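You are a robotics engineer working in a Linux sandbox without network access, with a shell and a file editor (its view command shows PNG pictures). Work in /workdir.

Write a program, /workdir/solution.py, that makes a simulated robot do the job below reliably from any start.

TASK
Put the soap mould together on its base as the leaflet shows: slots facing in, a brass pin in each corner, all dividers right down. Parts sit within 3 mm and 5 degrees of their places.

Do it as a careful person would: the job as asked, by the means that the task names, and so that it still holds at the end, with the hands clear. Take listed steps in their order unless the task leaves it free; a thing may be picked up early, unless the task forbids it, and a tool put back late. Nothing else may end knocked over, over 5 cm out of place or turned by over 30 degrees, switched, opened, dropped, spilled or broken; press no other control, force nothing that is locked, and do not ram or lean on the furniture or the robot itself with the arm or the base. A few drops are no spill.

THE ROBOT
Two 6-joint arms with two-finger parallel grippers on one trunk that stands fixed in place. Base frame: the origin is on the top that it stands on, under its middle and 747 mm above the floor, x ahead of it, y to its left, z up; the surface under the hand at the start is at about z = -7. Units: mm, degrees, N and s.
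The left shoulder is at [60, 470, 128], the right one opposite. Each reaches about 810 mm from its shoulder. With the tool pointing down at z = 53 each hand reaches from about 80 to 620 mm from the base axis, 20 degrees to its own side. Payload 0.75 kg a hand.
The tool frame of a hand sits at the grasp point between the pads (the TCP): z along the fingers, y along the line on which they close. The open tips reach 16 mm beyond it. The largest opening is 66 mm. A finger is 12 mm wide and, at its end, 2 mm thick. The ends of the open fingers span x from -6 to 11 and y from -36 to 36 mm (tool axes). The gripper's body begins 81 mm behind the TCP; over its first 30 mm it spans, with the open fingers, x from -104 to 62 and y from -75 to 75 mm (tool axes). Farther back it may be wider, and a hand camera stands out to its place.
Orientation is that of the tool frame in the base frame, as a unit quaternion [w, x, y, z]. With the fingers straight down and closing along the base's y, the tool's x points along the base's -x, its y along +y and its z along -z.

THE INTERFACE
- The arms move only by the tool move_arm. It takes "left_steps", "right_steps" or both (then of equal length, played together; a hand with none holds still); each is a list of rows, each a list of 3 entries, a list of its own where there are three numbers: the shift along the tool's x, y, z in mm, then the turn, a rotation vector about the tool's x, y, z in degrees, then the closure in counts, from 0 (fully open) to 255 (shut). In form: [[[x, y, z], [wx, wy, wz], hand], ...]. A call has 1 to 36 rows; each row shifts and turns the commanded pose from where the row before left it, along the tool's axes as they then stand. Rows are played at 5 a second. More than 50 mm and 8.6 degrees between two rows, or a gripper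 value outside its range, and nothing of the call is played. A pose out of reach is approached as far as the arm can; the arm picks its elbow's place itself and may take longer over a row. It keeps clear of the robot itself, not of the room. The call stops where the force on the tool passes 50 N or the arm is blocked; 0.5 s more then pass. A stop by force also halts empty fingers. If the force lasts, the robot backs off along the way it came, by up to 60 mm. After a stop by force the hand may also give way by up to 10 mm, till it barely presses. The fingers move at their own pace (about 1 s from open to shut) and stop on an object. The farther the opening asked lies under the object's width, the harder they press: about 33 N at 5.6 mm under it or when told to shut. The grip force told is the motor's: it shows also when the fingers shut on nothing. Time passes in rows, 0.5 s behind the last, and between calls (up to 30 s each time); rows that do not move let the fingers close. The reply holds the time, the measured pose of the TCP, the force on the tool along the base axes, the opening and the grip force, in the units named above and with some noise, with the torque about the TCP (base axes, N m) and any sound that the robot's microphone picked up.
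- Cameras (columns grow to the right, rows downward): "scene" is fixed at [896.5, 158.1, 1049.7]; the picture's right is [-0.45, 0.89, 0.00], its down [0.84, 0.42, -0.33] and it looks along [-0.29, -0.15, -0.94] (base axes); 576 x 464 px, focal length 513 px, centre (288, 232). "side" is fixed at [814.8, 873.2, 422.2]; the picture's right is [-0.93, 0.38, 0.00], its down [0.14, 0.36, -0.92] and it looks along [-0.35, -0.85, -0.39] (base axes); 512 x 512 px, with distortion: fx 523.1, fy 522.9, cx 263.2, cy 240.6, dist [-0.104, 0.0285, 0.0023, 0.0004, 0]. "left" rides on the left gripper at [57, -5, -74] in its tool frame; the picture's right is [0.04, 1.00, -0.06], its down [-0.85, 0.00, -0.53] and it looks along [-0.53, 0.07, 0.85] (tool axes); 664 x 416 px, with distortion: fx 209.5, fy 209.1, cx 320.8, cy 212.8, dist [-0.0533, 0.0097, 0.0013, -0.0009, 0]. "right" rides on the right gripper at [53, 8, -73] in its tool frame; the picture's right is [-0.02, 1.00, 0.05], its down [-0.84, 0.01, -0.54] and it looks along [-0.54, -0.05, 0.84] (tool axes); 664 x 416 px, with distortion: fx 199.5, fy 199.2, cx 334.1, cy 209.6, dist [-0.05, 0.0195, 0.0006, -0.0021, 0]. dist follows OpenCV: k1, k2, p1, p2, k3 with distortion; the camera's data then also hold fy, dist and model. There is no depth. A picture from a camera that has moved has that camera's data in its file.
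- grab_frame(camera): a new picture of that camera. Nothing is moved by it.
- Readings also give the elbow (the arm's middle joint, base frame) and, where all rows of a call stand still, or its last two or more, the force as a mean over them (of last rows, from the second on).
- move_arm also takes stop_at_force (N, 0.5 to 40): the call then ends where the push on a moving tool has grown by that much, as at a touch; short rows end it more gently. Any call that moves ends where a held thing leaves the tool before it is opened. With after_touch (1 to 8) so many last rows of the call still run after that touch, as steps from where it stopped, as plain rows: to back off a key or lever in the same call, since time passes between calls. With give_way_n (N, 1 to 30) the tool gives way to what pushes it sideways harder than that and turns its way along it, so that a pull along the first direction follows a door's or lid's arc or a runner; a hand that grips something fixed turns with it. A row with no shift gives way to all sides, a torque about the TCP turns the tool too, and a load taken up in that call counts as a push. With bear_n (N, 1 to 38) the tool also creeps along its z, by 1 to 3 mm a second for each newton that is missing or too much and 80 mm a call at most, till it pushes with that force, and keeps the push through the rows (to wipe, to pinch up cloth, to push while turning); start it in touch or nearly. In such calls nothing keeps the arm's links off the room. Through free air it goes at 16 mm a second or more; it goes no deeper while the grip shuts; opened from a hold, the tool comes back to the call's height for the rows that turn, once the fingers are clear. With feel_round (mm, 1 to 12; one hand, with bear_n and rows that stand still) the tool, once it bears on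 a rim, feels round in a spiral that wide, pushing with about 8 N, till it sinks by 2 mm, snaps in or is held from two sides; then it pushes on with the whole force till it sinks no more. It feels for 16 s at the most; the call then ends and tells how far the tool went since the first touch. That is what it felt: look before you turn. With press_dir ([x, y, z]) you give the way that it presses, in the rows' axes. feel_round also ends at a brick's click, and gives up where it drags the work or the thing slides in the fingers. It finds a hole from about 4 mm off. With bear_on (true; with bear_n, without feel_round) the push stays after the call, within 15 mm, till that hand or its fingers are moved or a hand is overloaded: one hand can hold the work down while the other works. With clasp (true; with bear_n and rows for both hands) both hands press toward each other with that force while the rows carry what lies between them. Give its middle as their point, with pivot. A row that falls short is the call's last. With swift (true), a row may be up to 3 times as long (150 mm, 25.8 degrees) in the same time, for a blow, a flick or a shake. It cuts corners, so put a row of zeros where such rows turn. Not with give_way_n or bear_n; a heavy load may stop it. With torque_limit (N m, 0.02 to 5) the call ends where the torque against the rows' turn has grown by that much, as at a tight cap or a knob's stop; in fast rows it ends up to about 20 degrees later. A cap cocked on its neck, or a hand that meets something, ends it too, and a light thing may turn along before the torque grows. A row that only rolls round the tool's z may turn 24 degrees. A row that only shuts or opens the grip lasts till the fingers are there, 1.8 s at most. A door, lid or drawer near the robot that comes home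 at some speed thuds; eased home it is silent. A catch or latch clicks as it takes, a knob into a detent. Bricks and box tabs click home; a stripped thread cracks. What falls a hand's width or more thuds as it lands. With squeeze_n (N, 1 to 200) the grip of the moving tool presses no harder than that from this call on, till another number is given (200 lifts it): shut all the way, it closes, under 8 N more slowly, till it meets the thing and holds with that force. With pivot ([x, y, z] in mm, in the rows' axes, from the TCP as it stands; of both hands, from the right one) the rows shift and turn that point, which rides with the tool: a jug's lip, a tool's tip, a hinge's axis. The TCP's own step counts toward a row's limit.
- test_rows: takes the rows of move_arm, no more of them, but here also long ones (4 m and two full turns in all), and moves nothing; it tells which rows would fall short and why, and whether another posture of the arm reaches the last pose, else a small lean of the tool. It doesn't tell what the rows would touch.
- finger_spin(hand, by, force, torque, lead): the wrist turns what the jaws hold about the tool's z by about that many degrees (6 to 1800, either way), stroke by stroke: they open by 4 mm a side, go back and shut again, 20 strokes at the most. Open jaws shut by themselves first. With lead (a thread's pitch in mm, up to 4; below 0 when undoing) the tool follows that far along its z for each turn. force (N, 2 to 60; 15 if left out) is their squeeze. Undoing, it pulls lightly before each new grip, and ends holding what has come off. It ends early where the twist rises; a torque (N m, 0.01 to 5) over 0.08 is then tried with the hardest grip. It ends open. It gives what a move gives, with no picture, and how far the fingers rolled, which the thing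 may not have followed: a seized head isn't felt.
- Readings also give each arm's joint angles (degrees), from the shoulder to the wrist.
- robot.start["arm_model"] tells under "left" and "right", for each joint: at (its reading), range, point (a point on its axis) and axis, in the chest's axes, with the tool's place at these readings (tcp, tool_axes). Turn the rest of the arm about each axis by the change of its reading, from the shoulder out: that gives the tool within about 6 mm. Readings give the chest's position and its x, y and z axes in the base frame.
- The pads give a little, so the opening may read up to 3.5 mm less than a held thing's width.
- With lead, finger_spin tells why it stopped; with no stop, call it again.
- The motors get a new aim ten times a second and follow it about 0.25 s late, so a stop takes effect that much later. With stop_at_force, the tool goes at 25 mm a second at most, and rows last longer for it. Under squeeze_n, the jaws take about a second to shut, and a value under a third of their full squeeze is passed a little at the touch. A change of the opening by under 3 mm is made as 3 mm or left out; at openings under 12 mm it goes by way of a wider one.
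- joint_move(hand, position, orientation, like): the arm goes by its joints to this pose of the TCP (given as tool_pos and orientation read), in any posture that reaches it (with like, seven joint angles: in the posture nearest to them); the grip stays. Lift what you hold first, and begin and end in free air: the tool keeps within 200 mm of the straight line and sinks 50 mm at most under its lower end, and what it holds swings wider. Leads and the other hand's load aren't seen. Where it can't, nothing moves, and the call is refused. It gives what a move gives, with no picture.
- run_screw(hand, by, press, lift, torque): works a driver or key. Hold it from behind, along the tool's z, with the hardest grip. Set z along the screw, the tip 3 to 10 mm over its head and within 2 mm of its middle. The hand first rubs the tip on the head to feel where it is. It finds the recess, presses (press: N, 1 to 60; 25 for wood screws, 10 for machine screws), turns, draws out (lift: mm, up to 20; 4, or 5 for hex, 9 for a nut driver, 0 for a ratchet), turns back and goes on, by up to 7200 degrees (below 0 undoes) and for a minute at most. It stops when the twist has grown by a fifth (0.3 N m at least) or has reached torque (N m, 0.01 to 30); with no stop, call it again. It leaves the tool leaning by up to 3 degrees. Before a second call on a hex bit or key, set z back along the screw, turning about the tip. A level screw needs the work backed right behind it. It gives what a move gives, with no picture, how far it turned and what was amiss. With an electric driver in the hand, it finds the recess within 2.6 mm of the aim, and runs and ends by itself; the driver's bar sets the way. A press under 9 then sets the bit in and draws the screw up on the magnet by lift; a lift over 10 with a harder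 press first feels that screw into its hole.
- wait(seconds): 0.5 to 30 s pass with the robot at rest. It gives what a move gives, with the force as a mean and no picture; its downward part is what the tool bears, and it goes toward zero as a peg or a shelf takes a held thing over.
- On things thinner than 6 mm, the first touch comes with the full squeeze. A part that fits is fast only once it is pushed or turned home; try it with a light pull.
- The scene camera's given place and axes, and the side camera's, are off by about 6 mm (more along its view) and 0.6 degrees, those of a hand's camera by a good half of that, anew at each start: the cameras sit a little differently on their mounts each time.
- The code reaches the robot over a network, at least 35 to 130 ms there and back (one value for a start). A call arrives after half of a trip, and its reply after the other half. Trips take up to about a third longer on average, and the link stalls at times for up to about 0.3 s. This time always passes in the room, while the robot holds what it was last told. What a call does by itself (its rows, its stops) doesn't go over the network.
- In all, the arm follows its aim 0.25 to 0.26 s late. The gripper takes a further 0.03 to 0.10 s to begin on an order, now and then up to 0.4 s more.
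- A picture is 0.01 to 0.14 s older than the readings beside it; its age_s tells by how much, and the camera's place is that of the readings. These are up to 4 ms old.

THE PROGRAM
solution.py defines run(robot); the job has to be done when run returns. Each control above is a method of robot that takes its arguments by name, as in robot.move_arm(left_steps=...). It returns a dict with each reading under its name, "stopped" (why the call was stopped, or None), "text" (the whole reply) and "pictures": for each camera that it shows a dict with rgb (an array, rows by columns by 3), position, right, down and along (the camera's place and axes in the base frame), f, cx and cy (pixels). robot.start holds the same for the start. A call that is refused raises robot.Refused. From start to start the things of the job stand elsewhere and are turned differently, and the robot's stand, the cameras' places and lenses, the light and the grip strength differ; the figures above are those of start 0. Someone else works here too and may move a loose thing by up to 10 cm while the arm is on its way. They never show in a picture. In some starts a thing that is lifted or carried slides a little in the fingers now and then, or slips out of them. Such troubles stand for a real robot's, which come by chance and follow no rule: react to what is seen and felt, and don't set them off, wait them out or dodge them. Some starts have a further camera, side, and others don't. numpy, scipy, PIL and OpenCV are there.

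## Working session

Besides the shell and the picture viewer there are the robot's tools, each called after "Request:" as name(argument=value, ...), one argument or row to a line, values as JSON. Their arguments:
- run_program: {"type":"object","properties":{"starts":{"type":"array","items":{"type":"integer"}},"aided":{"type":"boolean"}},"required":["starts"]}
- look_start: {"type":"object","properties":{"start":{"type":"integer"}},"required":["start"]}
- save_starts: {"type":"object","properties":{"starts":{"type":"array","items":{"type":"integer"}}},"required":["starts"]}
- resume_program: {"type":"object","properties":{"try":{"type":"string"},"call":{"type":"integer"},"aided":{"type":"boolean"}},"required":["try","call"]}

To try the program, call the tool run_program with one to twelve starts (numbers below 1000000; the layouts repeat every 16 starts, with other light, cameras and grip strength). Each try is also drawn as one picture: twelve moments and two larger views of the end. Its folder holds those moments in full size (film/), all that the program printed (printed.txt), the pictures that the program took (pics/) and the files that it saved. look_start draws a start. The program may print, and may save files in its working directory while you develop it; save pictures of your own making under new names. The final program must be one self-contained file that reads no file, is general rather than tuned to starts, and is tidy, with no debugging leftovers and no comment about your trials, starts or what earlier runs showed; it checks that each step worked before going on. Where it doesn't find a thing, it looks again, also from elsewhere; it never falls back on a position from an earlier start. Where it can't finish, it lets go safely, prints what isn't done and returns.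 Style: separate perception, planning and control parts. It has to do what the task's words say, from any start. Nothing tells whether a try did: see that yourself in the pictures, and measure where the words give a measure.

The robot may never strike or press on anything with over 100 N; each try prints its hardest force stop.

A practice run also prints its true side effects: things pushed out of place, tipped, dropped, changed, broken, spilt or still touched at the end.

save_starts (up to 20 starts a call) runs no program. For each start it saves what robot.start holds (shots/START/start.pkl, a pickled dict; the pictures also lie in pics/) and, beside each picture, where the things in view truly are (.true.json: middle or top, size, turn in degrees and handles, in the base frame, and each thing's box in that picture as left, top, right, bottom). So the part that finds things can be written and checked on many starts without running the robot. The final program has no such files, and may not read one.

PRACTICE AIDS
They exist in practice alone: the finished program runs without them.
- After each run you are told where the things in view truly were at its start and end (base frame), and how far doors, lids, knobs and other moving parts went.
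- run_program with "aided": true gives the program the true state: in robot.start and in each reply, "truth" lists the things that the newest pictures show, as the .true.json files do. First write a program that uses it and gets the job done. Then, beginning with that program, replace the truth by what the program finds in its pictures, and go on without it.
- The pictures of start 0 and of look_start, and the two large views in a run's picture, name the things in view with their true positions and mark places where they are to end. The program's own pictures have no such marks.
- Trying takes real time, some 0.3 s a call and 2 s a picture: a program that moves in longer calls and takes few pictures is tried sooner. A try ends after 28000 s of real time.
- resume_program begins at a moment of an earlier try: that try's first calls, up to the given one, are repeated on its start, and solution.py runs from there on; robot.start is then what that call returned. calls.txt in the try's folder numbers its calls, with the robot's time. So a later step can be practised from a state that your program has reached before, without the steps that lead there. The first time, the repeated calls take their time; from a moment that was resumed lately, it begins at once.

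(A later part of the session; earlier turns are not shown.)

```bash
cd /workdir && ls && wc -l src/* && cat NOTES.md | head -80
```

```text
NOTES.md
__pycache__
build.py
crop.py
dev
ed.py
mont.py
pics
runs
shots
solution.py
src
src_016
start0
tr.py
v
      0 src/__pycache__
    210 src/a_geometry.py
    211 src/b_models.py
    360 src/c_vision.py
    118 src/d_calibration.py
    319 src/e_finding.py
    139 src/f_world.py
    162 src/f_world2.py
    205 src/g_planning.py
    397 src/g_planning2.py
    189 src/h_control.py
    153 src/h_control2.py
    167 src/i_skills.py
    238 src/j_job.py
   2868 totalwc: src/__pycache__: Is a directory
```

```bash
cd /workdir && grep -E 'TROUBLE|!!|fit |END|REPAIR|PUSH_DOWN|failed|PUT_DOWN|SCRAPE|moved [a-z]' runs/023_start17/log.txt | uniq -c -f2 | cut -c1-220 | head -80
```

```text
      2  166   342     failed
      1  359   644    TROUBLE the pin has turned in the fingers
      1  364   660    moved ev 0.43 0.93 0.76
      1  436   766     failed
      1  439   768    TROUBLE the pin has turned in the fingers
      1  444   784    moved ev 0.40 0.93 0.77
      1  497   875    TROUBLE the base is not seen where it should be
      1  502   891    moved ev 0.33 0.93 0.66
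      1  577  1012     failed
      1  580  1014    TROUBLE the pin has turned in the fingers
      1  586  1035    moved ev 0.42 0.93 0.66
      4  659  1148     failed
      1  850  1352   TROUBLE the pin does not go in
      1  850  1352 PUT_DOWN left [203.0 280.6 0.7]/-18/83
      1  864  1396 END cpu 166 lw[0.7 -0.0 0.9] lw[0.7 0.1 0.6] sw[0.7 -0.0 0.2] sw[0.2 -0.0 0.3] pp[0.6 0.4 0.0] pp- pp- pp- ld- cd- cd- cd- cd-
```

```bash
cd /workdir && grep -v ' \. aim' runs/023_start17/log.txt | cut -c1-200 | head -120; ls runs/023_start17 | head -30; ls runs/023_start17/film
```

```text
   0     0 SURVEY
  43   114  FIND_MISSING 
  43   114  o001 missing []
  43   114   known: bb(546,13,19;0) wb(528,-289,5;0) pb(474,304,19;0) ll(236,-11,131;0) lw(541,-334,33;0) lw(555,-378,32;0) sw(513,-246,32;0) sw(499,-202,32;0) ld(526,-290,31;0) cd(377,299,40;0) cd(50
  43   114 MAKE_READY
  43   114  BEST_POSE
  43   114    home [546.0 13.4 29.7]/-80/0 target [507.2 23.1 29.7]/-102/0 [31.5 17.4]
  43   114  DRAG_BASE right [129.7 -66.6 15.5]/90/180 [508.8 24.4 29.7]/-102/0
  46   154   o002 ev 0.51 0.63 d [-1.7 1.2 -0.0 0.0 -0.0 0.0] r 0
  56   170   o003 ev 0.52 0.70 d [2.2 0.0 -0.0 0.0 -0.0 0.3] r 1
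  56   170   base [510.4 24.9 29.7]/-102/0
  56   170 FETCH long wall
  56   170  PICK cost 0.6
  56   170   PICK right long wall@[540.8 -334.2 32.8] g(pad[0.0 0.0 29.7] z[-0.3 0.0 -0.9] x[-0.9 0.0 0.3] w15.3)
  58   178    o004 ev 0.52 0.70 d [0.2 0.3 0.7 0.1 -0.2 -0.1] r 1
  63   183    o005 ev 0.57 0.71 d [-0.2 -0.1 0.1 -0.0 -0.0 -0.1] r 2
  65   187    TAKE long wall@[540.8 -334.0 33.6] g(pad[0.0 0.0 29.7] z[-0.3 0.0 -0.9] x[-0.9 0.0 0.3] w15.3)
  66   188      width 14.50 inhand [-0.7 0.0 -0.3 0.0 0.0 0.0]
  68   191    o006 ev 0.58 0.71 d [0.5 -0.1 -0.4 0.3 0.0 -0.1] r 2
  68   191 DELIVER right
  68   191  INSERT right seat(long wall 0,-74)
  69   198   POST_WATCHER right seat(long wall 0,-74)
  70   203     dist [143, 255] q [50.3 49.8 40.5 9.7 72.0 151.1]
  72   203   o007 ev 0.62 0.72 d [-0.1 -0.0 0.1 0.0 -0.1 0.0] r 1 2 rel [-0.3 -3.5 19.6 -0.5 -0.0 -0.1]
  72   203   ENTER [0.0 0.0] 1
  77   207    o008 ev 0.56 0.71 d [0.1 -0.0 -0.1 0.2 -0.0 0.1] r 1 2 rel [-0.1 -1.0 12.5 -0.1 -0.1 0.0]
  82   212    o009 ev 0.64 0.63 d [0.1 -0.0 -0.0 -0.4 0.1 0.0] r 1 2 rel [0.1 -0.1 0.1 -0.3 0.3 0.1]
  82   212   WORK_DOWN
  83   214   PRESS_HOME
  84   217    press -4.00 moved [0.1 0.0 0.0]
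  86   217    o010 ev 0.58 0.63 d [0.0 -0.1 0.1 -0.2 -0.1 -0.0] r 1 2 rel [0.2 -0.2 0.1 -0.7 0.3 0.2]
  90   221   o011 ev 0.76 0.65 d [-0.2 -0.2 0.3 0.1 -0.1 -0.0] r 1 2 rel [-0.0 -0.5 0.4 -0.6 0.2 0.1]
  91   226 FETCH long wall
  91   226  PICK cost 3.3
  91   226   PICK right long wall@[555.3 -378.1 32.4] g(pad[-43.1 0.0 29.7] z[0.9 0.0 -0.5] x[-0.5 0.0 -0.9] w15.3)
  94   240    o012 ev 0.62 0.76 d [-0.1 1.0 0.7 -0.0 0.4 -0.2] r 1
  97   242    o013 ev 0.43 0.73 d [0.1 0.1 0.1 -0.1 -0.1 0.1] r 1
 102   249    TAKE long wall@[555.3 -377.0 33.1] g(pad[-43.1 0.0 29.7] z[0.9 0.0 -0.5] x[-0.5 0.0 -0.9] w15.3)
 103   251      width 14.50 inhand [-1.1 0.0 -0.6 0.0 -0.1 0.0]
 105   253    o014 ev 0.33 0.44 d [-0.7 -0.0 -0.5 -0.3 -0.7 0.2] r 1
 105   253 DELIVER right
 105   253  INSERT right seat(long wall 0,74)
 106   260   POST_WATCHER right seat(long wall 0,74)
 107   265     dist [145, 200] q [29.4 47.3 61.8 65.6 45.2 -87.6]
 109   265   o015 ev 0.50 0.78 d [0.3 0.1 0.3 0.1 0.4 -0.4] r 2 2 rel [3.6 0.7 20.3 -0.1 0.2 0.5]
 109   265   ENTER [0.0 0.0] 1
 115   271    o016 ev 0.51 0.73 d [-0.2 0.0 -0.0 0.1 -0.1 -0.1] r 2 2 rel [0.0 -2.1 12.9 -0.2 -0.4 0.2]
 119   274    o017 ev 0.53 0.82 d [0.1 -0.0 -0.1 0.0 0.0 0.0] r 2 2 rel [0.6 -0.8 3.2 0.1 -0.4 0.1]
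 119   274   WORK_DOWN
 121   277   PRESS_HOME
 122   281    press -4.00 moved [-0.0 -0.4 -0.4]
 124   281    o018 ev 0.54 0.82 d [-0.0 0.0 -0.2 -0.0 0.2 0.1] r 2 2 rel [-0.2 -0.9 -0.2 -0.2 -0.1 0.0]
 128   285   o019 ev 0.65 0.72 d [-0.0 -0.1 -0.0 -0.1 -0.1 0.1] r 2 2 rel [-0.2 -1.0 -0.3 -0.3 -0.2 0.1]
 129   291 FETCH short wall
 129   291  PICK cost 0.0
 129   291   PICK right short wall@[512.7 -246.0 32.3] g(pad[-12.4 0.0 29.7] z[0.2 0.0 -1.0] x[-1.0 0.0 -0.2] w15.3)
 131   296    o020 ev 0.72 0.76 d [-0.3 -0.6 0.7 0.3 -0.3 -0.1] r 1
 136   301    o021 ev 0.75 0.75 d [0.1 -0.1 0.1 -0.0 0.1 -0.0] r 2
 141   308    TAKE short wall@[512.5 -246.7 33.1] g(pad[-12.4 0.0 29.7] z[0.2 0.0 -1.0] x[-1.0 0.0 -0.2] w15.3)
 142   310      width 14.30 inhand [0.5 0.0 -0.6 0.0 0.0 0.0]
 144   312    o022 ev 0.56 0.69 d [-0.3 0.3 0.2 0.4 -0.2 -0.2] r 2
 144   312 DELIVER right
 144   312  INSERT right seat(short wall 121,0)
 145   316   POST_WATCHER right seat(short wall 121,0)
 146   322     dist [169, 262] q [44.9 38.3 53.9 -8.1 80.8 57.9]
 148   322   o023 ev 0.52 0.82 d [-0.1 -0.1 0.2 0.1 -0.1 0.1] r 1 2 rel [-0.4 -8.3 49.4 1.0 -1.0 -0.2]
 148   322   ENTER [0.0 0.0] 1
 154   329    o024 ev 0.56 0.82 d [0.0 -0.0 -0.1 0.3 0.0 -0.2] r 1 2 rel [-1.4 -2.7 25.7 -0.7 3.0 0.0]
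 158   332    o025 ev 0.56 0.82 d [0.0 -0.1 -0.0 0.1 0.1 -0.0] r 1 2 rel [-1.7 -1.4 30.1 -0.3 2.9 -0.1]
 166   342    o026 ev 0.54 0.56 d [0.1 -0.1 -0.0 -0.6 -3.6 0.4] r 1 2 rel [2.0 0.1 11.3 1.1 -4.0 -0.4]
 166   342     failed
 169   344   o027 ev 0.48 0.56 d [0.2 0.0 -0.1 -0.3 -0.6 0.0] r 1 2 rel [2.0 -1.2 26.6 1.2 -4.3 -0.6]
 169   344   ENTER [0.0 0.0] -1
 173   347    o028 ev 0.51 0.61 d [-0.1 -0.0 0.1 0.0 0.1 0.0] r 1 2 rel [1.9 -1.4 28.9 -0.2 -3.0 -0.1]
 180   355    o029 ev 0.53 0.58 d [-0.7 0.1 0.3 -0.2 0.1 -0.1] r 1 2 rel [-0.5 -2.2 8.2 0.0 0.2 -0.2]
 180   355   WORK_DOWN
 182   358   PRESS_HOME
 183   362    press -4.00 moved [0.2 0.2 -0.0]
 185   362    o030 ev 0.72 0.60 d [-0.9 0.0 0.3 0.2 0.2 0.0] r 1 2 rel [0.3 0.2 -0.2 0.2 -0.2 0.1]
 189   366   o031 ev 0.79 0.60 d [-0.3 0.0 0.2 0.0 -0.0 0.1] r 1 2 rel [-0.2 0.2 -0.0 0.2 -0.2 0.2]
 190   372 FETCH short wall
 190   372  PICK cost 2.8
 190   372   PICK right short wall@[499.1 -202.4 32.2] g(pad[-12.4 0.0 29.7] z[0.9 0.0 -0.5] x[-0.5 0.0 -0.9] w15.3)
 192   380    o032 ev 0.51 0.60 d [-1.4 -0.7 0.5 -0.2 0.4 -0.1] r 1
 196   384    o033 ev 0.50 0.58 d [0.7 0.2 -0.0 0.1 -0.2 0.0] r 1
 199   388    TAKE short wall@[498.4 -202.9 32.7] g(pad[-12.4 0.0 29.7] z[0.9 0.0 -0.5] x[-0.5 0.0 -0.9] w15.3)
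 200   390      width 14.30 inhand [0.2 0.0 -0.2 0.0 -0.0 0.0]
 202   393    o034 ev 0.52 0.66 d [-0.3 0.0 -0.1 0.3 0.0 -0.2] r 2
 202   393 DELIVER right
 202   393  HAND_OVER right left [390.0 0.0 146.4]/100/0 g(pad[40.2 0.0 29.7] z[-0.3 0.0 -0.9] x[-0.9 0.0 0.3] w15.3)
 206   406   o035 ev 0.89 0.92 d [0.1 -0.0 0.0 0.1 0.2 -0.0] r 1 1
 210   410   o036 ev 0.79 0.83 d [0.0 -0.1 0.1 0.0 0.0 0.1] r 1 1
 211   412   TAKE short wall@[388.3 1.4 172.7] g(pad[40.2 0.0 29.7] z[-0.3 0.0 -0.9] x[-0.9 0.0 0.3] w15.3)
 212   413     width 14.30 inhand [0.9 0.0 -0.8 0.0 0.1 0.0]
 216   422   o037 ev 0.53 0.66 d [0.1 -0.3 -0.3 -0.1 -1.5 -0.2] r 1
 216   422 DELIVER left
 216   422  INSERT left seat(short wall -121,0)
 218   434   POST_WATCHER left seat(short wall -121,0)
 219   440     dist [162, 212] q [-39.8 24.7 82.7 12.4 54.1 146.7]
 221   440   o038 ev 0.59 0.66 d [-0.3 -0.1 0.2 0.7 0.9 0.3] r 1 2 rel [0.3 -11.4 34.3 -0.8 1.2 -0.4]
 221   440   ENTER [0.0 0.0] 1
 227   446    o039 ev 0.62 0.64 d [0.0 -0.1 -0.0 0.2 0.1 0.1] r 1 2 rel [-2.1 -0.9 28.2 -0.2 2.8 0.0]
 236   457    o040 ev 0.55 0.63 d [0.3 0.0 -0.2 -0.3 -3.0 -0.0] r 1 2 rel [1.1 -1.5 7.9 0.5 -2.8 -0.1]
 236   457   WORK_DOWN
 238   461   PRESS_HOME
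 239   464    press -4.00 moved [0.5 0.1 -0.8]
 241   464    o041 ev 0.75 0.62 d [0.0 0.0 -0.1 -0.2 -0.2 -0.1] r 1 2 rel [-2.4 -0.5 0.2 0.2 0.4 0.1]
 245   468   o042 ev 0.76 0.59 d [0.0 0.2 -0.6 -0.8 -0.2 -0.2] r 1 2 rel [-2.4 -0.7 -0.4 -0.6 0.2 -0.1]
 246   475 FETCH pin
 246   475  PICK cost 0.0
 246   475   PICK left pin@[562.8 333.2 44.7] g(pad[0.0 0.0 61.4] z[0.0 0.0 -1.0] x[-1.0 0.0 -0.0] w17.4)
 249   488    o043 ev 0.94 0.58 d [-0.0 0.0 -0.1 -0.5 -0.3 -0.0] r 1
 251   490    o044 ev 0.80 0.57 d [0.0 -0.0 -0.1 0.1 0.1 -0.0] r 1
 256   496    TAKE pin@[562.8 333.0 44.6] g(pad[0.0 0.0 61.4] z[0.0 0.0 -1.0] x[-1.0 0.0 -0.0] w17.4)
 257   498      width 15.60 inhand [-0.4 0.0 -0.1 0.0 -0.0 0.0]
 259   500    o045 ev 0.48 0.56 d [0.0 -0.2 0.1 -0.0 -0.0 0.0] r 1
 259   500 DELIVER left
 259   500  INSERT left seat(pin -121,-74)
 260   509   POST_WATCHER left seat(pin -121,-74)
 261   515     dist [220, 353] q [-38.4 34.6 52.0 0.1 93.5 63.1]
before370.pkl
before43.pkl
before452.pkl
before509.pkl
before593.pkl
calls.txt
film
film.png
job105.pkl
job129.pkl
job144.pkl
job190.pkl
job202.pkl
job216.pkl
job246.pkl
job259.pkl
job287.pkl
job297.pkl
job361.pkl
job370.pkl
job43.pkl
job441.pkl
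job452.pkl
job499.pkl
job509.pkl
job56.pkl
job582.pkl
job593.pkl
job68.pkl
job91.pkl
00_0s.png
01_35s.png
02_92s.png
03_161s.png
04_236s.png
05_366s.png
06_515s.png
07_779s.png
08_871s.png
09_992s.png
10_1210s.png
11_1396s.png
```

```bash
cd /workdir; cat src/j_job.py
```

```text
# ======================================================================================================
# The job
# ======================================================================================================

MOST_SETBACKS = 9


class Job:
    def __init__(self, robot):
        self.world = World()
        self.arms = [Arm(robot, side) for side in ('left', 'right')]
        self.eyes = Eyes(robot, self.world, self.arms)
        self.hands = Hands(self.world, self.arms, self.eyes)
        self.transfers = {}
        self.focus = np.zeros(3)
        self.base_home, self.ready, self.inspected = None, False, False

    def unknown_terrain(self):
        """The obstacles while a part may stand anywhere."""
        loads = [arm.load for arm in self.arms]
        return Terrain(self.world.table + 75, [body for body in self.world.bodies if body not in loads])

    def overviews(self):
        """Pictures of the whole table, one after the other: from the fixed camera, then from the raised hands."""
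        yield self.eyes.scene()
        yield self.eyes.scene()
        for arm in self.arms:
            home = arm.joints
            high = raised(arm, home, self.world.table + 320)
            arm.travel([high])
            views = []
            for tool in overlooks(arm):
                arm.travel([arm.linkage.joints(tool)])
                views.append(self.eyes.of(arm))
            arm.travel([high, home])
            yield from views

    def calibration_views(self):
        views, terrain = [], self.unknown_terrain()
        for arm in self.arms:
            board = min(self.world.of_kind(WALL_BOARD, PIN_BOARD), key=lambda b: length(b.centre - arm.linkage.shoulder))
            for target, count in ((board, 4), (self.world.base, 5)):
                for tool in calibration_poses(arm, target.centre, terrain, count):
                    arm.opening = (FULL_OPENING, FULL_OPENING, 20)[len(views) % 3]
                    self.hands.go(arm, tool, terrain)
                    views.append(self.eyes.of(arm))
            self.hands.park(arm, terrain)
        return views

    def survey(self):
        """Finds the things on the table, and calibrates the arms and the cameras by them."""
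        for arm in self.arms:
            arm.travel([arm.linkage.joints(parked(arm))])
        for _ in range(3):
            self.eyes.forget()
            if not any(map(self.eyes.find_stands, self.overviews())):
                continue
            before = self.eyes.clarity(self.eyes.scene())
            views, scene = self.calibration_views(), self.eyes.scene()
            unmoved = np.allclose(self.eyes.clarity(scene), before, rtol=0.2, atol=0.02)
            if unmoved and Calibration(self.world, self.arms, [scene], views).run():
                self.eyes.find_leaflet(scene)
                self.eyes.find_missing([scene] + views)
                self.transfers = {kind: Transfers(kind, self.world, self.arms) for kind in SEATS}
                self.base_home, self.focus = self.world.base.pose, self.world.pin_stock
                return
        raise Trouble('the base, the boards and the leaflet cannot be made out')

    def look_around(self, target, count=3):
        arm = min(self.arms, key=lambda arm: (arm.load is not None, length(arm.linkage.shoulder - target)))
        terrain, views = self.unknown_terrain(), []
        self.hands.park(self.hands.other(arm), terrain)
        arm.opening = FULL_OPENING
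        for tool in search_poses(arm, target, terrain, count):
            self.hands.go(arm, tool, terrain)
            views.append(self.eyes.of(arm))
            self.eyes.register(views[-1])
        return views

    def withdraw(self):
        for arm in sorted(self.arms, key=lambda arm: -length(arm.tool.pose[:3, 3] - self.focus)):
            self.hands.park(arm, self.unknown_terrain())

    def take_stock(self):
        """Looks at where the work was, and then at other places for as long as a part is missing."""
        world = self.world
        self.withdraw()
        views = [self.eyes.scene()]
        if world.base in self.eyes.follow_stands(views[0]):
            self.base_home, self.ready = world.base.pose, False
        self.eyes.find_leaflet(views[0])
        for target in (self.focus, world.pin_stock, *(body.centre for body in world.stands)):
            views += self.look_around(np.r_[target[:2], world.table + 20])
            self.eyes.review(views)
            if not any(map(world.missing, SEATS)):
                break

    def inspect(self, seats):
        """Measures how the parts in these seats sit."""
        parts = [seat.occupant for seat in seats]
        views = self.look_around(np.mean([part.centre for part in parts], 0), 4)
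        for part in parts:
            self.eyes.inspect(views, part, in_seat(part))

    def make_ready(self):
        """Draws the base to where its seats are in reach, unless a pin has to be taken out of the way first."""
        world = self.world
        mover = BaseMover(world, self.arms, self.transfers.values(), self.base_home)
        plan = early_pick(world, self.transfers[PIN], world.base.pose if mover.good_enough() else mover.target)
        if plan:
            self.pick(plan)
            return
        self.focus = world.base.centre
        for _ in range(5):
            drag = None if mover.good_enough() else mover.next_drag()
            if drag is None:
                break
            self.hands.drag_base(*drag)
        self.ready = True

    def fetch(self, kind):
        if not self.world.loose(kind):
            raise Trouble(f'no {kind} is seen')
        self.pick(next_pick(self.world, self.transfers, kind))

    def pick(self, plan):
        self.focus = plan.part.centre
        if not np.isfinite(plan.cost):
            self.world.bodies.remove(plan.part)
            raise Trouble(f'no {plan.part.kind} can be reached')
        plan.part.pose = plan.part.pose @ plan.turn
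        self.hands.pick(plan.arm, plan.part, plan.grasp)

    def put_away(self, arm):
        spot = free_spot(arm, self.world, self.transfers[arm.load.kind])
        if spot is None:
            raise Trouble(f'there is no room for the {arm.load.kind}')
        self.focus = spot[:3, 3]
        arm.load.moves += 1
        self.hands.put_down(arm, spot)

    def deliver(self, arm):
        """Takes the part in a hand one step further: into a seat, or to the other hand."""
        part = arm.load
        step = self.transfers[part.kind].next_move(arm, self.world.free_seats(part.kind))
        if isinstance(step, Seating):
            part.pose, self.focus = part.pose @ inverse(step.turn), step.seat.pose[:3, 3]
            self.hands.insert(arm, step.seat)
        elif isinstance(step, Handover):
            self.hands.hand_over(*step)
        else:
            self.put_away(arm)
            if part.moves > 2:
                raise Trouble(f'the {part.kind} cannot be brought to its place')

    def repair(self, seat):
        """Has a closer look at a part that seems not to sit right, and presses it home if need be."""
        seat.repairs += 1
        self.inspect([seat])
        push = seat.faulty and pushing_place(seat, self.arms)
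        if push:
            self.hands.push_down(*push)
            self.inspect([seat])

    def recover(self):
        for arm in self.arms:
            if arm.load is not None:
                self.focus = arm.load.centre
                if not arm.holds(arm.grasp.widths):
                    self.world.bodies.remove(arm.load)
                    arm.let_go()
            arm.rise(40)
        self.take_stock()

    def advance(self):
        """Does the next thing that the mould needs; tells whether there was one."""
        kind = next(filter(self.world.free_seats, SEATS), None)
        holder = next((arm for arm in self.arms if arm.load), None)
        faulty = next((seat for seat in self.world.seats if seat.faulty and seat.repairs < 2), None)
        if holder and holder.load.kind == kind:
            self.deliver(holder)
        elif holder:
            self.put_away(holder)
        elif faulty:
            self.repair(faulty)
        elif kind and not self.ready:
            self.make_ready()
        elif kind:
            self.fetch(kind)
        elif not self.inspected:
            self.inspected = True
            self.inspect(self.world.seats)
        else:
            return False
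        return True

    def assemble(self):
        """Goes on until the mould is complete, or until one part has given too much trouble."""
        unsure, setbacks = any(map(self.world.missing, SEATS)), Counter()
        for _ in range(150):
            try:
                if unsure:
                    self.recover()
                elif not self.advance():
                    return
                unsure = False
            except Trouble:
                unsure = True
                setbacks[len(self.world.mould)] += 1
                if max(setbacks.values()) > MOST_SETBACKS:
                    raise

    def wind_up(self):
        """Lays down what is still held and takes the hands clear."""
        for arm, _ in itertools.product(self.arms, range(2)):
            with suppress(Trouble):
                if arm.load is not None:
                    self.put_away(arm)
        with suppress(Trouble):
            self.withdraw()

    def undone(self):
        if not self.transfers:
            return ['the whole mould']
        return [f'a {seat.kind} ' + ('may not sit right' if seat.occupant else 'is not in its place')
                for seat in self.world.seats if seat.faulty or not seat.occupant]


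def run(robot):
    job = Job(robot)
    try:
        job.survey()
        job.assemble()
    except Trouble as trouble:
        print(f'Giving up: {trouble}.')
    job.wind_up()
    print('Not done: ' + '; '.join(job.undone()) if job.undone() else 'The mould is assembled.')
```

```bash
cd /workdir && cat src/h_control2.py src/i_skills.py src/f_world2.py
```

```text
# Half the length of what has to fit between two guides, and how far the part is slid to and fro to get it in.
CLOSE_FIT = {SHORT_WALL: (65.6, 2.1), LONG_DIVIDER: (116.2, 0.5), CROSS_DIVIDER: (69.4, 0.8)}
OUTWARD = {LONG_WALL: 1.6, SHORT_WALL: 1.6}
FEELING = np.array([(0, 0), (0, 0), (0, 1.4), (0, -1.4), (0, 0), (1.4, 0), (-1.4, 0), (1.6, 1.6),
                    (0, 0), (-1.6, -1.6), (-1.6, 1.6), (1.6, -1.6)])
ROCKING = np.array([(0, 0), (0, -1), (1, 0), (0, 1), (-1, 0), (0, -1), (0, 1), (0, 0)])


def rocking_push(force, axes):
    """Forces that bear down while they sway to all sides, and end in a light push."""
    forces = np.c_[ROCKING * (1.5 + force / 5), [-force] * (len(ROCKING) - 1) + [-3]]
    return np.repeat(forces, 2, 0) @ axes[:3, :3].T


class Insertion:
    """Takes one held part into its seat: lined up by sight, and lowered by feel."""

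    def __init__(self, arm, seat, watch):
        self.arm, self.seat, self.watch = arm, seat, watch
        self.part, self.height = arm.load, ENTRY[seat.kind] * seat.world.scale
        self.bias, self.lead, self.held = np.zeros(2), np.zeros(2), self.part.local
        self.arrival = self.tool(shift(0, -8 * (seat.kind == SHORT_WALL), self.height + 14))

    @property
    def level(self):
        return self.seat.relative(self.part)[2, 3]

    def goal(self, offset):
        """The part's pose at an offset from its seat. Near the mouth it goes by the guides."""
        middle = self.seat.mating_pose() if offset[2, 3] > self.height - 15 else self.seat.pose
        return middle @ shift(y=-OUTWARD.get(self.seat.kind, 0) * np.clip(offset[2, 3] / 3, 0.3, 1)) @ offset

    def tool(self, offset):
        return self.goal(offset) @ inverse(self.part.local)

    def stray(self, offset):
        """Where the two ends of the part's foot are, seen from where they should be."""
        feet = self.seat.ends * (1, 0, 0)
        return apply(inverse(self.goal(offset)) @ self.part.pose, feet) - feet

    def is_at(self, offset, tolerance):
        return length(self.stray(offset) * (1, 1, 0.35)).max() < tolerance

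    def look(self, arrived=False):
        self.arm.check_load()
        self.watch(in_seat(self.part) if self.level < self.height / 3 else in_grip(self.arm, 1.3), arrived)

    def line_up(self, offset):
        self.bias = np.zeros(2)
        for _ in range(4):
            if length(to_twist(inverse(self.held) @ self.part.local)[3:]) > 12:
                raise Trouble(f'the {self.part.kind} has turned in the fingers')
            for _ in range(4):
                if not self.is_at(offset, 0.8):
                    self.arm.slide(self.tool(offset), 6)
            self.look()
            if self.is_at(offset, 1.2):
                return
        if not self.is_at(offset, 4):
            raise Trouble(f'the {self.part.kind} cannot be lined up')

    def step(self, offset, pace=2.5):
        """A short move that may end in touch, aimed off by how the last ones strayed."""
        self.arm.slide(self.tool(shift(*self.bias) @ offset), pace, False)
        self.bias = 0.7 * self.bias - 0.55 * self.stray(offset).mean(0)[:2].clip(-2, 2)

    def lower(self, aside, bottom, patience):
        """Goes down in short steps; tells whether the part kept up to within so many mm."""
        for level in np.linspace(self.level, bottom, max(0, int((self.level - bottom) / 6)) + 2)[1:]:
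            self.step(shift(*aside, level), 4)
            if self.level > level + patience:
                return False
        return True

    def enter(self, aside, end):
        """One try at getting the part into its seat, a close fit with one end first; tells whether it is in."""
        x, y = aside + self.lead
        if self.seat.kind in CLOSE_FIT:
            half, sway = CLOSE_FIT[self.seat.kind]
            tilt = turn('y', end * np.degrees(3.2 / half))
            back, x = x / 2 - sway * end, x / 2 + sway * end
            self.line_up(shift(back, y, self.height + 7) @ tilt)
            self.step(shift(back, y, self.height) @ tilt)
            for _ in range(2):
                if not self.is_at(shift(x, y, self.height) @ tilt, 1.0):
                    self.step(shift(x, y, self.height) @ tilt)
        else:
            self.line_up(shift(x, y, self.height + 4))
        self.step(shift(x, y, self.height - 4))
        self.lead = (self.lead - 0.6 * self.stray(shift(*aside, self.level)).mean(0)[:2]).clip(-2, 2)
        depth = max(self.height - 13, -2)
        if not self.lower(aside / 2, depth, 5) and depth > 0:
            return False
        self.look()
        beside, above, _ = self.seat.misfit(self.part)
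        return beside < 7 and above < max(depth + 6.5, 12)

    def astray(self):
        """How far the worse end of a divider is to one side of its slot."""
        return max(self.stray(shift(z=self.level))[:, 1], key=abs) * (self.seat.kind in DIVIDERS)

    def ease(self, count):
        """Draws a caught part up a little. A divider is also swept across, for an end beside its slot to find it."""
        side = -np.sign(self.astray()) if count % 2 or abs(self.astray()) > 2 else (-1) ** (count // 2)
        sweep = side * (2 + count) * (self.seat.kind in DIVIDERS)
        self.arm.slide(self.tool(shift(0, sweep, self.level + 7 + count)), 3, False)
        self.bias = np.zeros(2)
        self.step(shift(z=self.level))
        self.look()

    def work_down(self):
        """Lowers an entered part, easing it wherever it catches; tells whether it got near the bottom."""
        near = 9 if self.seat.kind in WALLS else 6
        for count, aside in enumerate(FEELING[:7] * (self.seat.kind not in DIVIDERS)):
            if count:
                self.ease(count)
            if self.level > max(self.height - 3, near):
                return False
            if self.lower(aside, -3, 4.5 + count) or (self.level < near and abs(self.astray()) < 1.6 + count / 4):
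                return True
        return False

    def scrape(self):
        """Slides a wall that stands on the rim or on the liner across into its groove."""
        for force in (3, 4, 5):
            above, inward = self.seat.misfit(self.part).above, self.seat.relative(self.part)[1, 3]
            if above > 2.2:
                push = self.seat.pose[:3, :3] @ (0, force if above - inward > ENTRY[LONG_WALL] else -force, -2)
                self.arm.press(np.outer([0.5, 0.8, 1, 1, 1, 0.4], push))
                self.look()

    def press_home(self):
        """Presses harder and harder; tells whether the part went down."""
        for force in (4, 9, 16):
            self.arm.press(rocking_push(force, self.seat.pose))
            self.look()
            if self.seat.misfit(self.part).above < 1 + force / 16:
                return True
            if self.seat.kind in WALLS:
                self.scrape()
        return self.seat.misfit(self.part).above < (2.5 if self.seat.kind in WALLS else 7)

    def run(self):
        self.look(True)
        for end in (1, -1, 1, -1):
            aside = FEELING[self.seat.tries % len(FEELING)]
            self.seat.tries += 1
            if self.enter(aside, end) and self.work_down() and self.press_home():
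                return
            self.arm.rise(max(self.height + 8 - self.level, 3))
            self.look()
        raise Trouble(f'the {self.part.kind} does not go in')

class Hands:
    """What the two arms can do together."""

    def __init__(self, world, arms, eyes):
        self.world, self.arms, self.eyes = world, arms, eyes

    def other(self, arm):
        return self.arms[1 - self.arms.index(arm)]

    def terrain(self):
        return surroundings(self.world, *[arm.load for arm in self.arms])

    def route(self, arm, goal, terrain=None):
        other = self.other(arm)
        return route(arm, goal, terrain or self.terrain(), loaded_balls(other, other.joints))

    def go(self, arm, goal, terrain=None):
        arm.travel(self.route(arm, goal, terrain)[0])
        if arm.load is not None:
            arm.check_load()

    def park(self, arm, terrain=None):
        goal = arm.linkage.tool(raised(arm, arm.linkage.joints(parked(arm)), self.world.table + 110))
        if arm.miss(goal) > 40:
            self.go(arm, goal, terrain)

    def neighbours(self, part):
        near = [body for body in self.world.of_kind(*SLABS) if length(body.centre - part.centre) < 150]
        return [body for body in self.world.stands + near if body is not part]

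    def pick(self, arm, part, grasp):
        def look(spread, arrived=False):
            seen, _ = self.eyes.watch([arm], self.neighbours(part), at_rest(part, spread), arrived=arrived)
            part.confirm(seen, 0.3 if arrived else 0.2)

        def over(height):
            tool = part.pose @ grasp.poses
            return move(height * unit(UP - tool[2, 1] * tool[:3, 1])) @ tool

        self.park(self.other(arm))
        arm.opening = opening_for(grasp.widths, 30)
        self.go(arm, shift(z=35) @ over(0))
        look(2.5, True)
        part.failed_picks.append(over(0))
        arm.opening = opening_for(grasp.widths, SLACK[part.kind])
        arm.settle(over(18 if part.kind == PIN else 26))
        look(1)
        arm.settle(over(15 if part.kind == PIN else 24))
        tips = apply(over(0), fingertip_shape(round(arm.opening)).corners)
        grounded = surroundings(self.world, part).headroom(tips, 0) < 2
        arm.slide(over(-1.2 * grounded), 6, False)
        if arm.miss(over(0)) > 1.5 and not grounded:
            arm.slide(over(0), 6, False)
        if arm.miss(over(0)) > 6:
            raise Trouble(f'something is in the way of the {part.kind}')
        arm.take(part, grasp)
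        arm.rise(60)
        arm.check_load()
        part.failed_picks.pop()
        self.eyes.watch([arm], [part], in_grip(arm))

    def hand_over(self, giver, taker, meeting, grasp):
        part = giver.load

        def look(arrived=False):
            giver.check_load()
            part.confirm(self.eyes.watch([giver, taker], [part], in_grip(giver, 1.5), arrived=arrived)[0], 0.15)

        self.park(taker)
        self.go(giver, meeting @ inverse(part.local))
        taker.opening = opening_for(grasp.widths, 22)
        self.go(taker, part.pose @ backed_off(grasp.poses))
        look(True)
        taker.settle(part.pose @ backed_off(grasp.poses, 28), 1.5)
        look()
        taker.settle(part.pose @ grasp.poses, 1.2)
        giver.check_load()
        held = inverse(part.local)
        taker.take(part, grasp)
        giver.let_go(18)
        giver.slide(giver.tool.pose @ inverse(held) @ backed_off(held), 12)
        self.park(giver)
        self.eyes.watch([taker], [part], in_grip(taker))

    def post_watcher(self, worker, seat, bearing=0):
        """Brings the free hand to where it sees the work; gives the hands that can look."""
        watcher, terrain = self.other(worker), self.terrain()
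        watcher.opening = FULL_OPENING
        for tool in lookouts(watcher, worker, seat, terrain, bearing)[:12]:
            corners, room = self.route(watcher, tool, terrain)
            if room > 20:
                watcher.travel(corners)
                return [worker, watcher]
        return [worker]

    def watch_mould(self, arms, seat, subject, arrived=False):
        mould = [body for body in self.world.mould if body is not subject.node]
        others = [in_place(guide) for guide in seat.guides] + [on_table(self.world.base, 0.6, 0.2)]
        seen, anchored = self.eyes.watch(arms, mould, subject, others, arrived)
        self.world.base.confirm(anchored, 0.4 if arrived else 0.3)
        subject.node.confirm(seen, 0.15)

    def insert(self, arm, seat):
        """Takes a held part right down into its seat while the other hand watches, and lets go."""
        part, onlookers = arm.load, []
        insertion = Insertion(arm, seat, partial(self.watch_mould, onlookers, seat))
        self.park(self.other(arm))
        self.go(arm, insertion.arrival)
        if seat.kind == PIN and seat.tries:
            self.watch_mould(self.post_watcher(arm, seat, 90), seat, in_grip(arm, WRENCHED), True)
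        onlookers += self.post_watcher(arm, seat)
        insertion.run()
        arm.let_go()
        arm.rise(40)
        self.watch_mould(onlookers, seat, in_seat(part))
        if seat.occupant is part:
            part.ride_on(self.world.base)
        self.park(self.other(arm))

    def push_down(self, arm, seat, touch):
        """Presses a seated part home with the shut fingers."""
        part = seat.occupant
        self.park(self.other(arm))
        arm.opening = 0
        self.go(arm, shift(z=25) @ part.pose @ touch)
        self.watch_mould([arm], seat, in_seat(part), True)
        arm.settle(shift(z=7) @ part.pose @ touch)
        arm.slide(shift(z=-3 - seat.misfit(part).above) @ part.pose @ touch, 2.5, False)
        arm.press(np.outer([4, 8, 12, 15, 15, 15, 8, 2], -UP))
        part.pose = shift(z=min(0, (arm.tool.pose - part.pose @ touch)[2, 3])) @ part.pose
        arm.rise(40)

    def put_down(self, arm, pose):
        part = arm.load
        self.go(arm, shift(z=30) @ pose @ inverse(part.local))
        self.eyes.watch([arm], self.world.stands, in_grip(arm), arrived=True)
        arm.settle(shift(z=6) @ pose @ inverse(part.local))
        arm.slide(shift(z=-2) @ pose @ inverse(part.local), 2, False)
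        arm.relax()
        arm.let_go(14)
        part.pose = shift(z=pose[2, 3] - part.pose[2, 3]) @ part.pose
        arm.rise(45)
        part.confirm(self.eyes.watch([arm], self.world.stands, on_table(part, 1.5, 1, 0.5))[0], 0.35)

    def drag_base(self, arm, grasp, poses):
        base = self.world.base
        steps = inverse(base.pose) @ poses

        def look(shift_spread, turn_spread):
            base.confirm(self.eyes.watch([arm], self.world.stands, on_table(base, shift_spread, turn_spread))[0], 0.27)

        self.park(self.other(arm))
        arm.opening = 22 * self.world.scale
        self.go(arm, shift(z=30) @ base.pose @ grasp)
        look(3, 1)
        arm.settle(shift(z=11) @ base.pose @ grasp)
        arm.slide(shift(z=-2) @ base.pose @ grasp, 4, False)
        arm.grip(0)
        if arm.holds(10 * self.world.scale):
            held = inverse(base.pose) @ arm.tool.pose
            arm.haul(base.pose @ steps @ held)
            base.pose = base.pose @ steps[-1]
            base.pose = move((arm.tool.pose - base.pose @ held)[:3, 3] * (1, 1, 0)) @ base.pose
        arm.let_go(10)
        arm.rise(70)
        look(7, 4)

ARM_SPREAD = np.array([1.8, 1.8, 1.8, 0.4, 0.4, 0.4])
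GRIP_SPREAD = np.array([1.5, 0.4, 1.5, 1.0, 2.5, 0.7])
WRENCHED = np.array([1.0, 1.5, 1.0, 6.0, 0.5, 8.0])
PLAY = np.array([0.6, 0.4, 0.15, 0.7, 0.08, 0.2])
SLIP_SPREAD = np.array([4.0, 0.4, 4.0, 1.0, 5.0, 0.7])
SLIPS = np.outer([0, 10, -10, 20, -20, 32, -32, 45, -45, 60, -60, 78, -78], [0, 0, 0, 0, 1, 0])
SHOVES = np.array([(x, y, 0, 0, 0, 0) for x in range(-80, 81, 40) for y in range(-80, 81, 40)])


def on_table(body, shift_spread, turn_spread, tilt_spread=0.01):
    """The freedom of a thing that rests on something level."""
    rise_spread = 0.01 + 0.4 * tilt_spread
    return Freedom(body, (shift_spread, shift_spread, rise_spread, tilt_spread, tilt_spread, turn_spread),
                   move(body.centre))


def at_rest(part, spread):
    return leaning(part, spread) or on_table(part, spread, spread * (2 if part.kind == PIN else 0.7), spread / 2)


def in_grip(arm, factor=1.0):
    return Freedom(arm.load, GRIP_SPREAD * factor, arm.tool.pose @ move(PAD))


def in_place(seat):
    """The play that a part has about its seat."""
    part = seat.occupant
    freedom = Freedom(part, PLAY, part.pose)
    twist = to_twist(seat.relative(part))
    freedom.restart(part.local @ inverse(seat.relative(part)))
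    freedom.set(twist.clip(-2 * PLAY, 2 * PLAY))
    return freedom


def in_seat(part):
    """The freedom of a part deep in its seat. Of a pin only the head shows, but its hole keeps it upright."""
    if part.kind != PIN:
        return Freedom(part, (1, 0.7, 1.5, 1, 1.5, 0.7))
    head = move(apply(part.pose, part.shape.high * UP * HEAD_MIDDLE / PIN_TOP))
    part.pose = head @ align(part.pose[:3, 2], UP) @ inverse(head) @ part.pose
    return Freedom(part, (1, 1, 1.5, 0.1, 0.1, 0.1), head)


class Eyes:
    """Takes pictures and brings the world's model into line with them."""

    def __init__(self, robot, world, arms):
        self.robot, self.world, self.arms = robot, world, arms
        self.overhead = Node('camera', camera_pose(robot.start['pictures']['scene']))

    def forget(self):
        """Drops all that has been made out so far."""
        self.world.table, self.world.bodies = USUAL_TABLE, []
        self.overhead.pose = camera_pose(self.robot.start['pictures']['scene'])
        for arm in self.arms:
            arm.calibrate(np.zeros(6), arm.given_mount)

    def picture(self, camera):
        return self.robot.grab_frame(camera=camera)['pictures'][camera]

    def scene(self):
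        return View(self.picture('scene'), self.overhead)

    def of(self, arm):
        return HandView(self.picture(arm.side), arm)

    def outlines(self, views, wanted):
        return [Outline(view, self.world.bodies + [arm.tool for arm in self.arms if arm is not view.arm], wanted, 3)
                for view in views]

    def watch(self, arms, anchors, subject, others=(), arrived=False):
        """Places the hands by the anchors and fits the freedoms; gives the evidence for subject and anchors."""
        def fit():
            for widths in ((2.5, 1.8), (1.2, 0.9, 0.7)):
                drawn = self.outlines(views, anchors + [body])
                refine(drawn, [subject, *roots, *others], widths)
            return drawn

        body, views = subject.node, [self.of(arm) for arm in arms]
        roots = [Freedom(arm.root, ARM_SPREAD * (1 if arrived else 0.4), arm.tool.pose) for arm in arms]
        if arrived:
            for outline, root in zip(self.outlines(views, anchors), roots):
                search([outline], root, 16)
                refine([outline], [root], (2, 1.5))
        search(self.outlines(views, [body]), subject, 20)
        outlines = fit()
        may_slip = body.parent in [arm.tool for arm in self.arms] and (body.kind != PIN or len(arms) > 1)
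        if may_slip and evidence(outlines, body) < 0.42:
            slip = Freedom(body, SLIP_SPREAD, body.parent.pose @ move(PAD))
            relocate(lambda: self.outlines(views, [body]), slip, SLIPS)
            subject.restart(body.local)
            outlines = fit()
        anchored = [o.support()[np.isin(o.owner, [o.bodies.index(body) for body in anchors])] for o in outlines]
        return evidence(outlines, body), np.concatenate(anchored + [[0]]).mean()

    def register(self, view):
        """Places one picture's camera by the known things in it."""
        camera = Freedom(view.camera, ARM_SPREAD)
        refine([Outline(view, self.world.bodies, self.world.stands + self.world.of_kind(*SLABS))], [camera],
               (3, 2, 1.5, 1))

    def find_leaflet(self, view):
        merit, pose = leaflet_pose(Scan(view, [arm.tool for arm in self.arms if arm is not view.arm]), self.world.table)
        if merit > 0.6:
            self.world.bodies = [body for body in self.world.bodies if body.kind != LEAFLET]
            self.world.add(LEAFLET, pose)

    def find_stands(self, view):
        """Looks for the leaflet, the base and the boards in one picture; tells whether all are known now."""
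        world = self.world
        if not world.of_kind(LEAFLET):
            self.find_leaflet(view)
        if not world.of_kind(BASE):
            world.resize(rough_scale([view], world.table))
        for kind in (BASE, WALL_BOARD, PIN_BOARD):
            if not world.of_kind(kind):
                find(kind, 1, [view], world)
        return all(map(world.of_kind, THICKNESS))

    def clarity(self, scene):
        """How well a picture bears out the base and each of the boards."""
        return np.array([evidence(self.outlines([scene], [stand]), stand) for stand in self.world.stands])

    def follow_stands(self, scene):
        """Finds the base and the boards anew; gives those that have been moved."""
        moved = []
        for stand in self.world.stands:
            before, group = stand.centre, [body for body in self.world.bodies if body.follows(stand)]
            draw = partial(self.outlines, [scene], group)
            if evidence(draw(), stand) < 0.7:
                relocate(draw, on_table(stand, 18, 5), SHOVES)
            if length(stand.centre - before) > 5:
                stand.alarms = 0
                moved.append(stand)
        return moved

    def inspect(self, views, part, freedom=None):
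        """Fits a part to new pictures and gives the evidence for it, which is full if none is near enough to tell."""
        rest = [body for body in self.world.bodies if body is not part]
        close = [view for view in best_views(views, rest, part, 5) if length(view.eye - part.centre) < 450]
        return examine(views, rest, part, freedom) if close else 1.0

    def review(self, views):
        """Checks the known parts against new pictures, forgets those that are gone and looks for what is missing."""
        seated = self.world.mould[1:]
        unfastened = seated if all(part.kind in WALLS for part in seated) else []
        for part in self.world.of_kind(*SEATS):
            if part.parent is None:
                gone = self.inspect(views, part) < 0.3
            else:
                gone = part in unfastened and self.inspect(views, part, in_seat(part)) < 0.26
            if gone:
                self.world.bodies.remove(part)
        self.find_missing(views)
        for part in self.world.mould[1:]:
            part.ride_on(self.world.base)

    def find_missing(self, views):
        for fallen, kind in [*itertools.product((False, True), SLABS), (False, PIN)]:
            if self.world.missing(kind):
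                find(kind, self.world.missing(kind), views, self.world, fallen)
```

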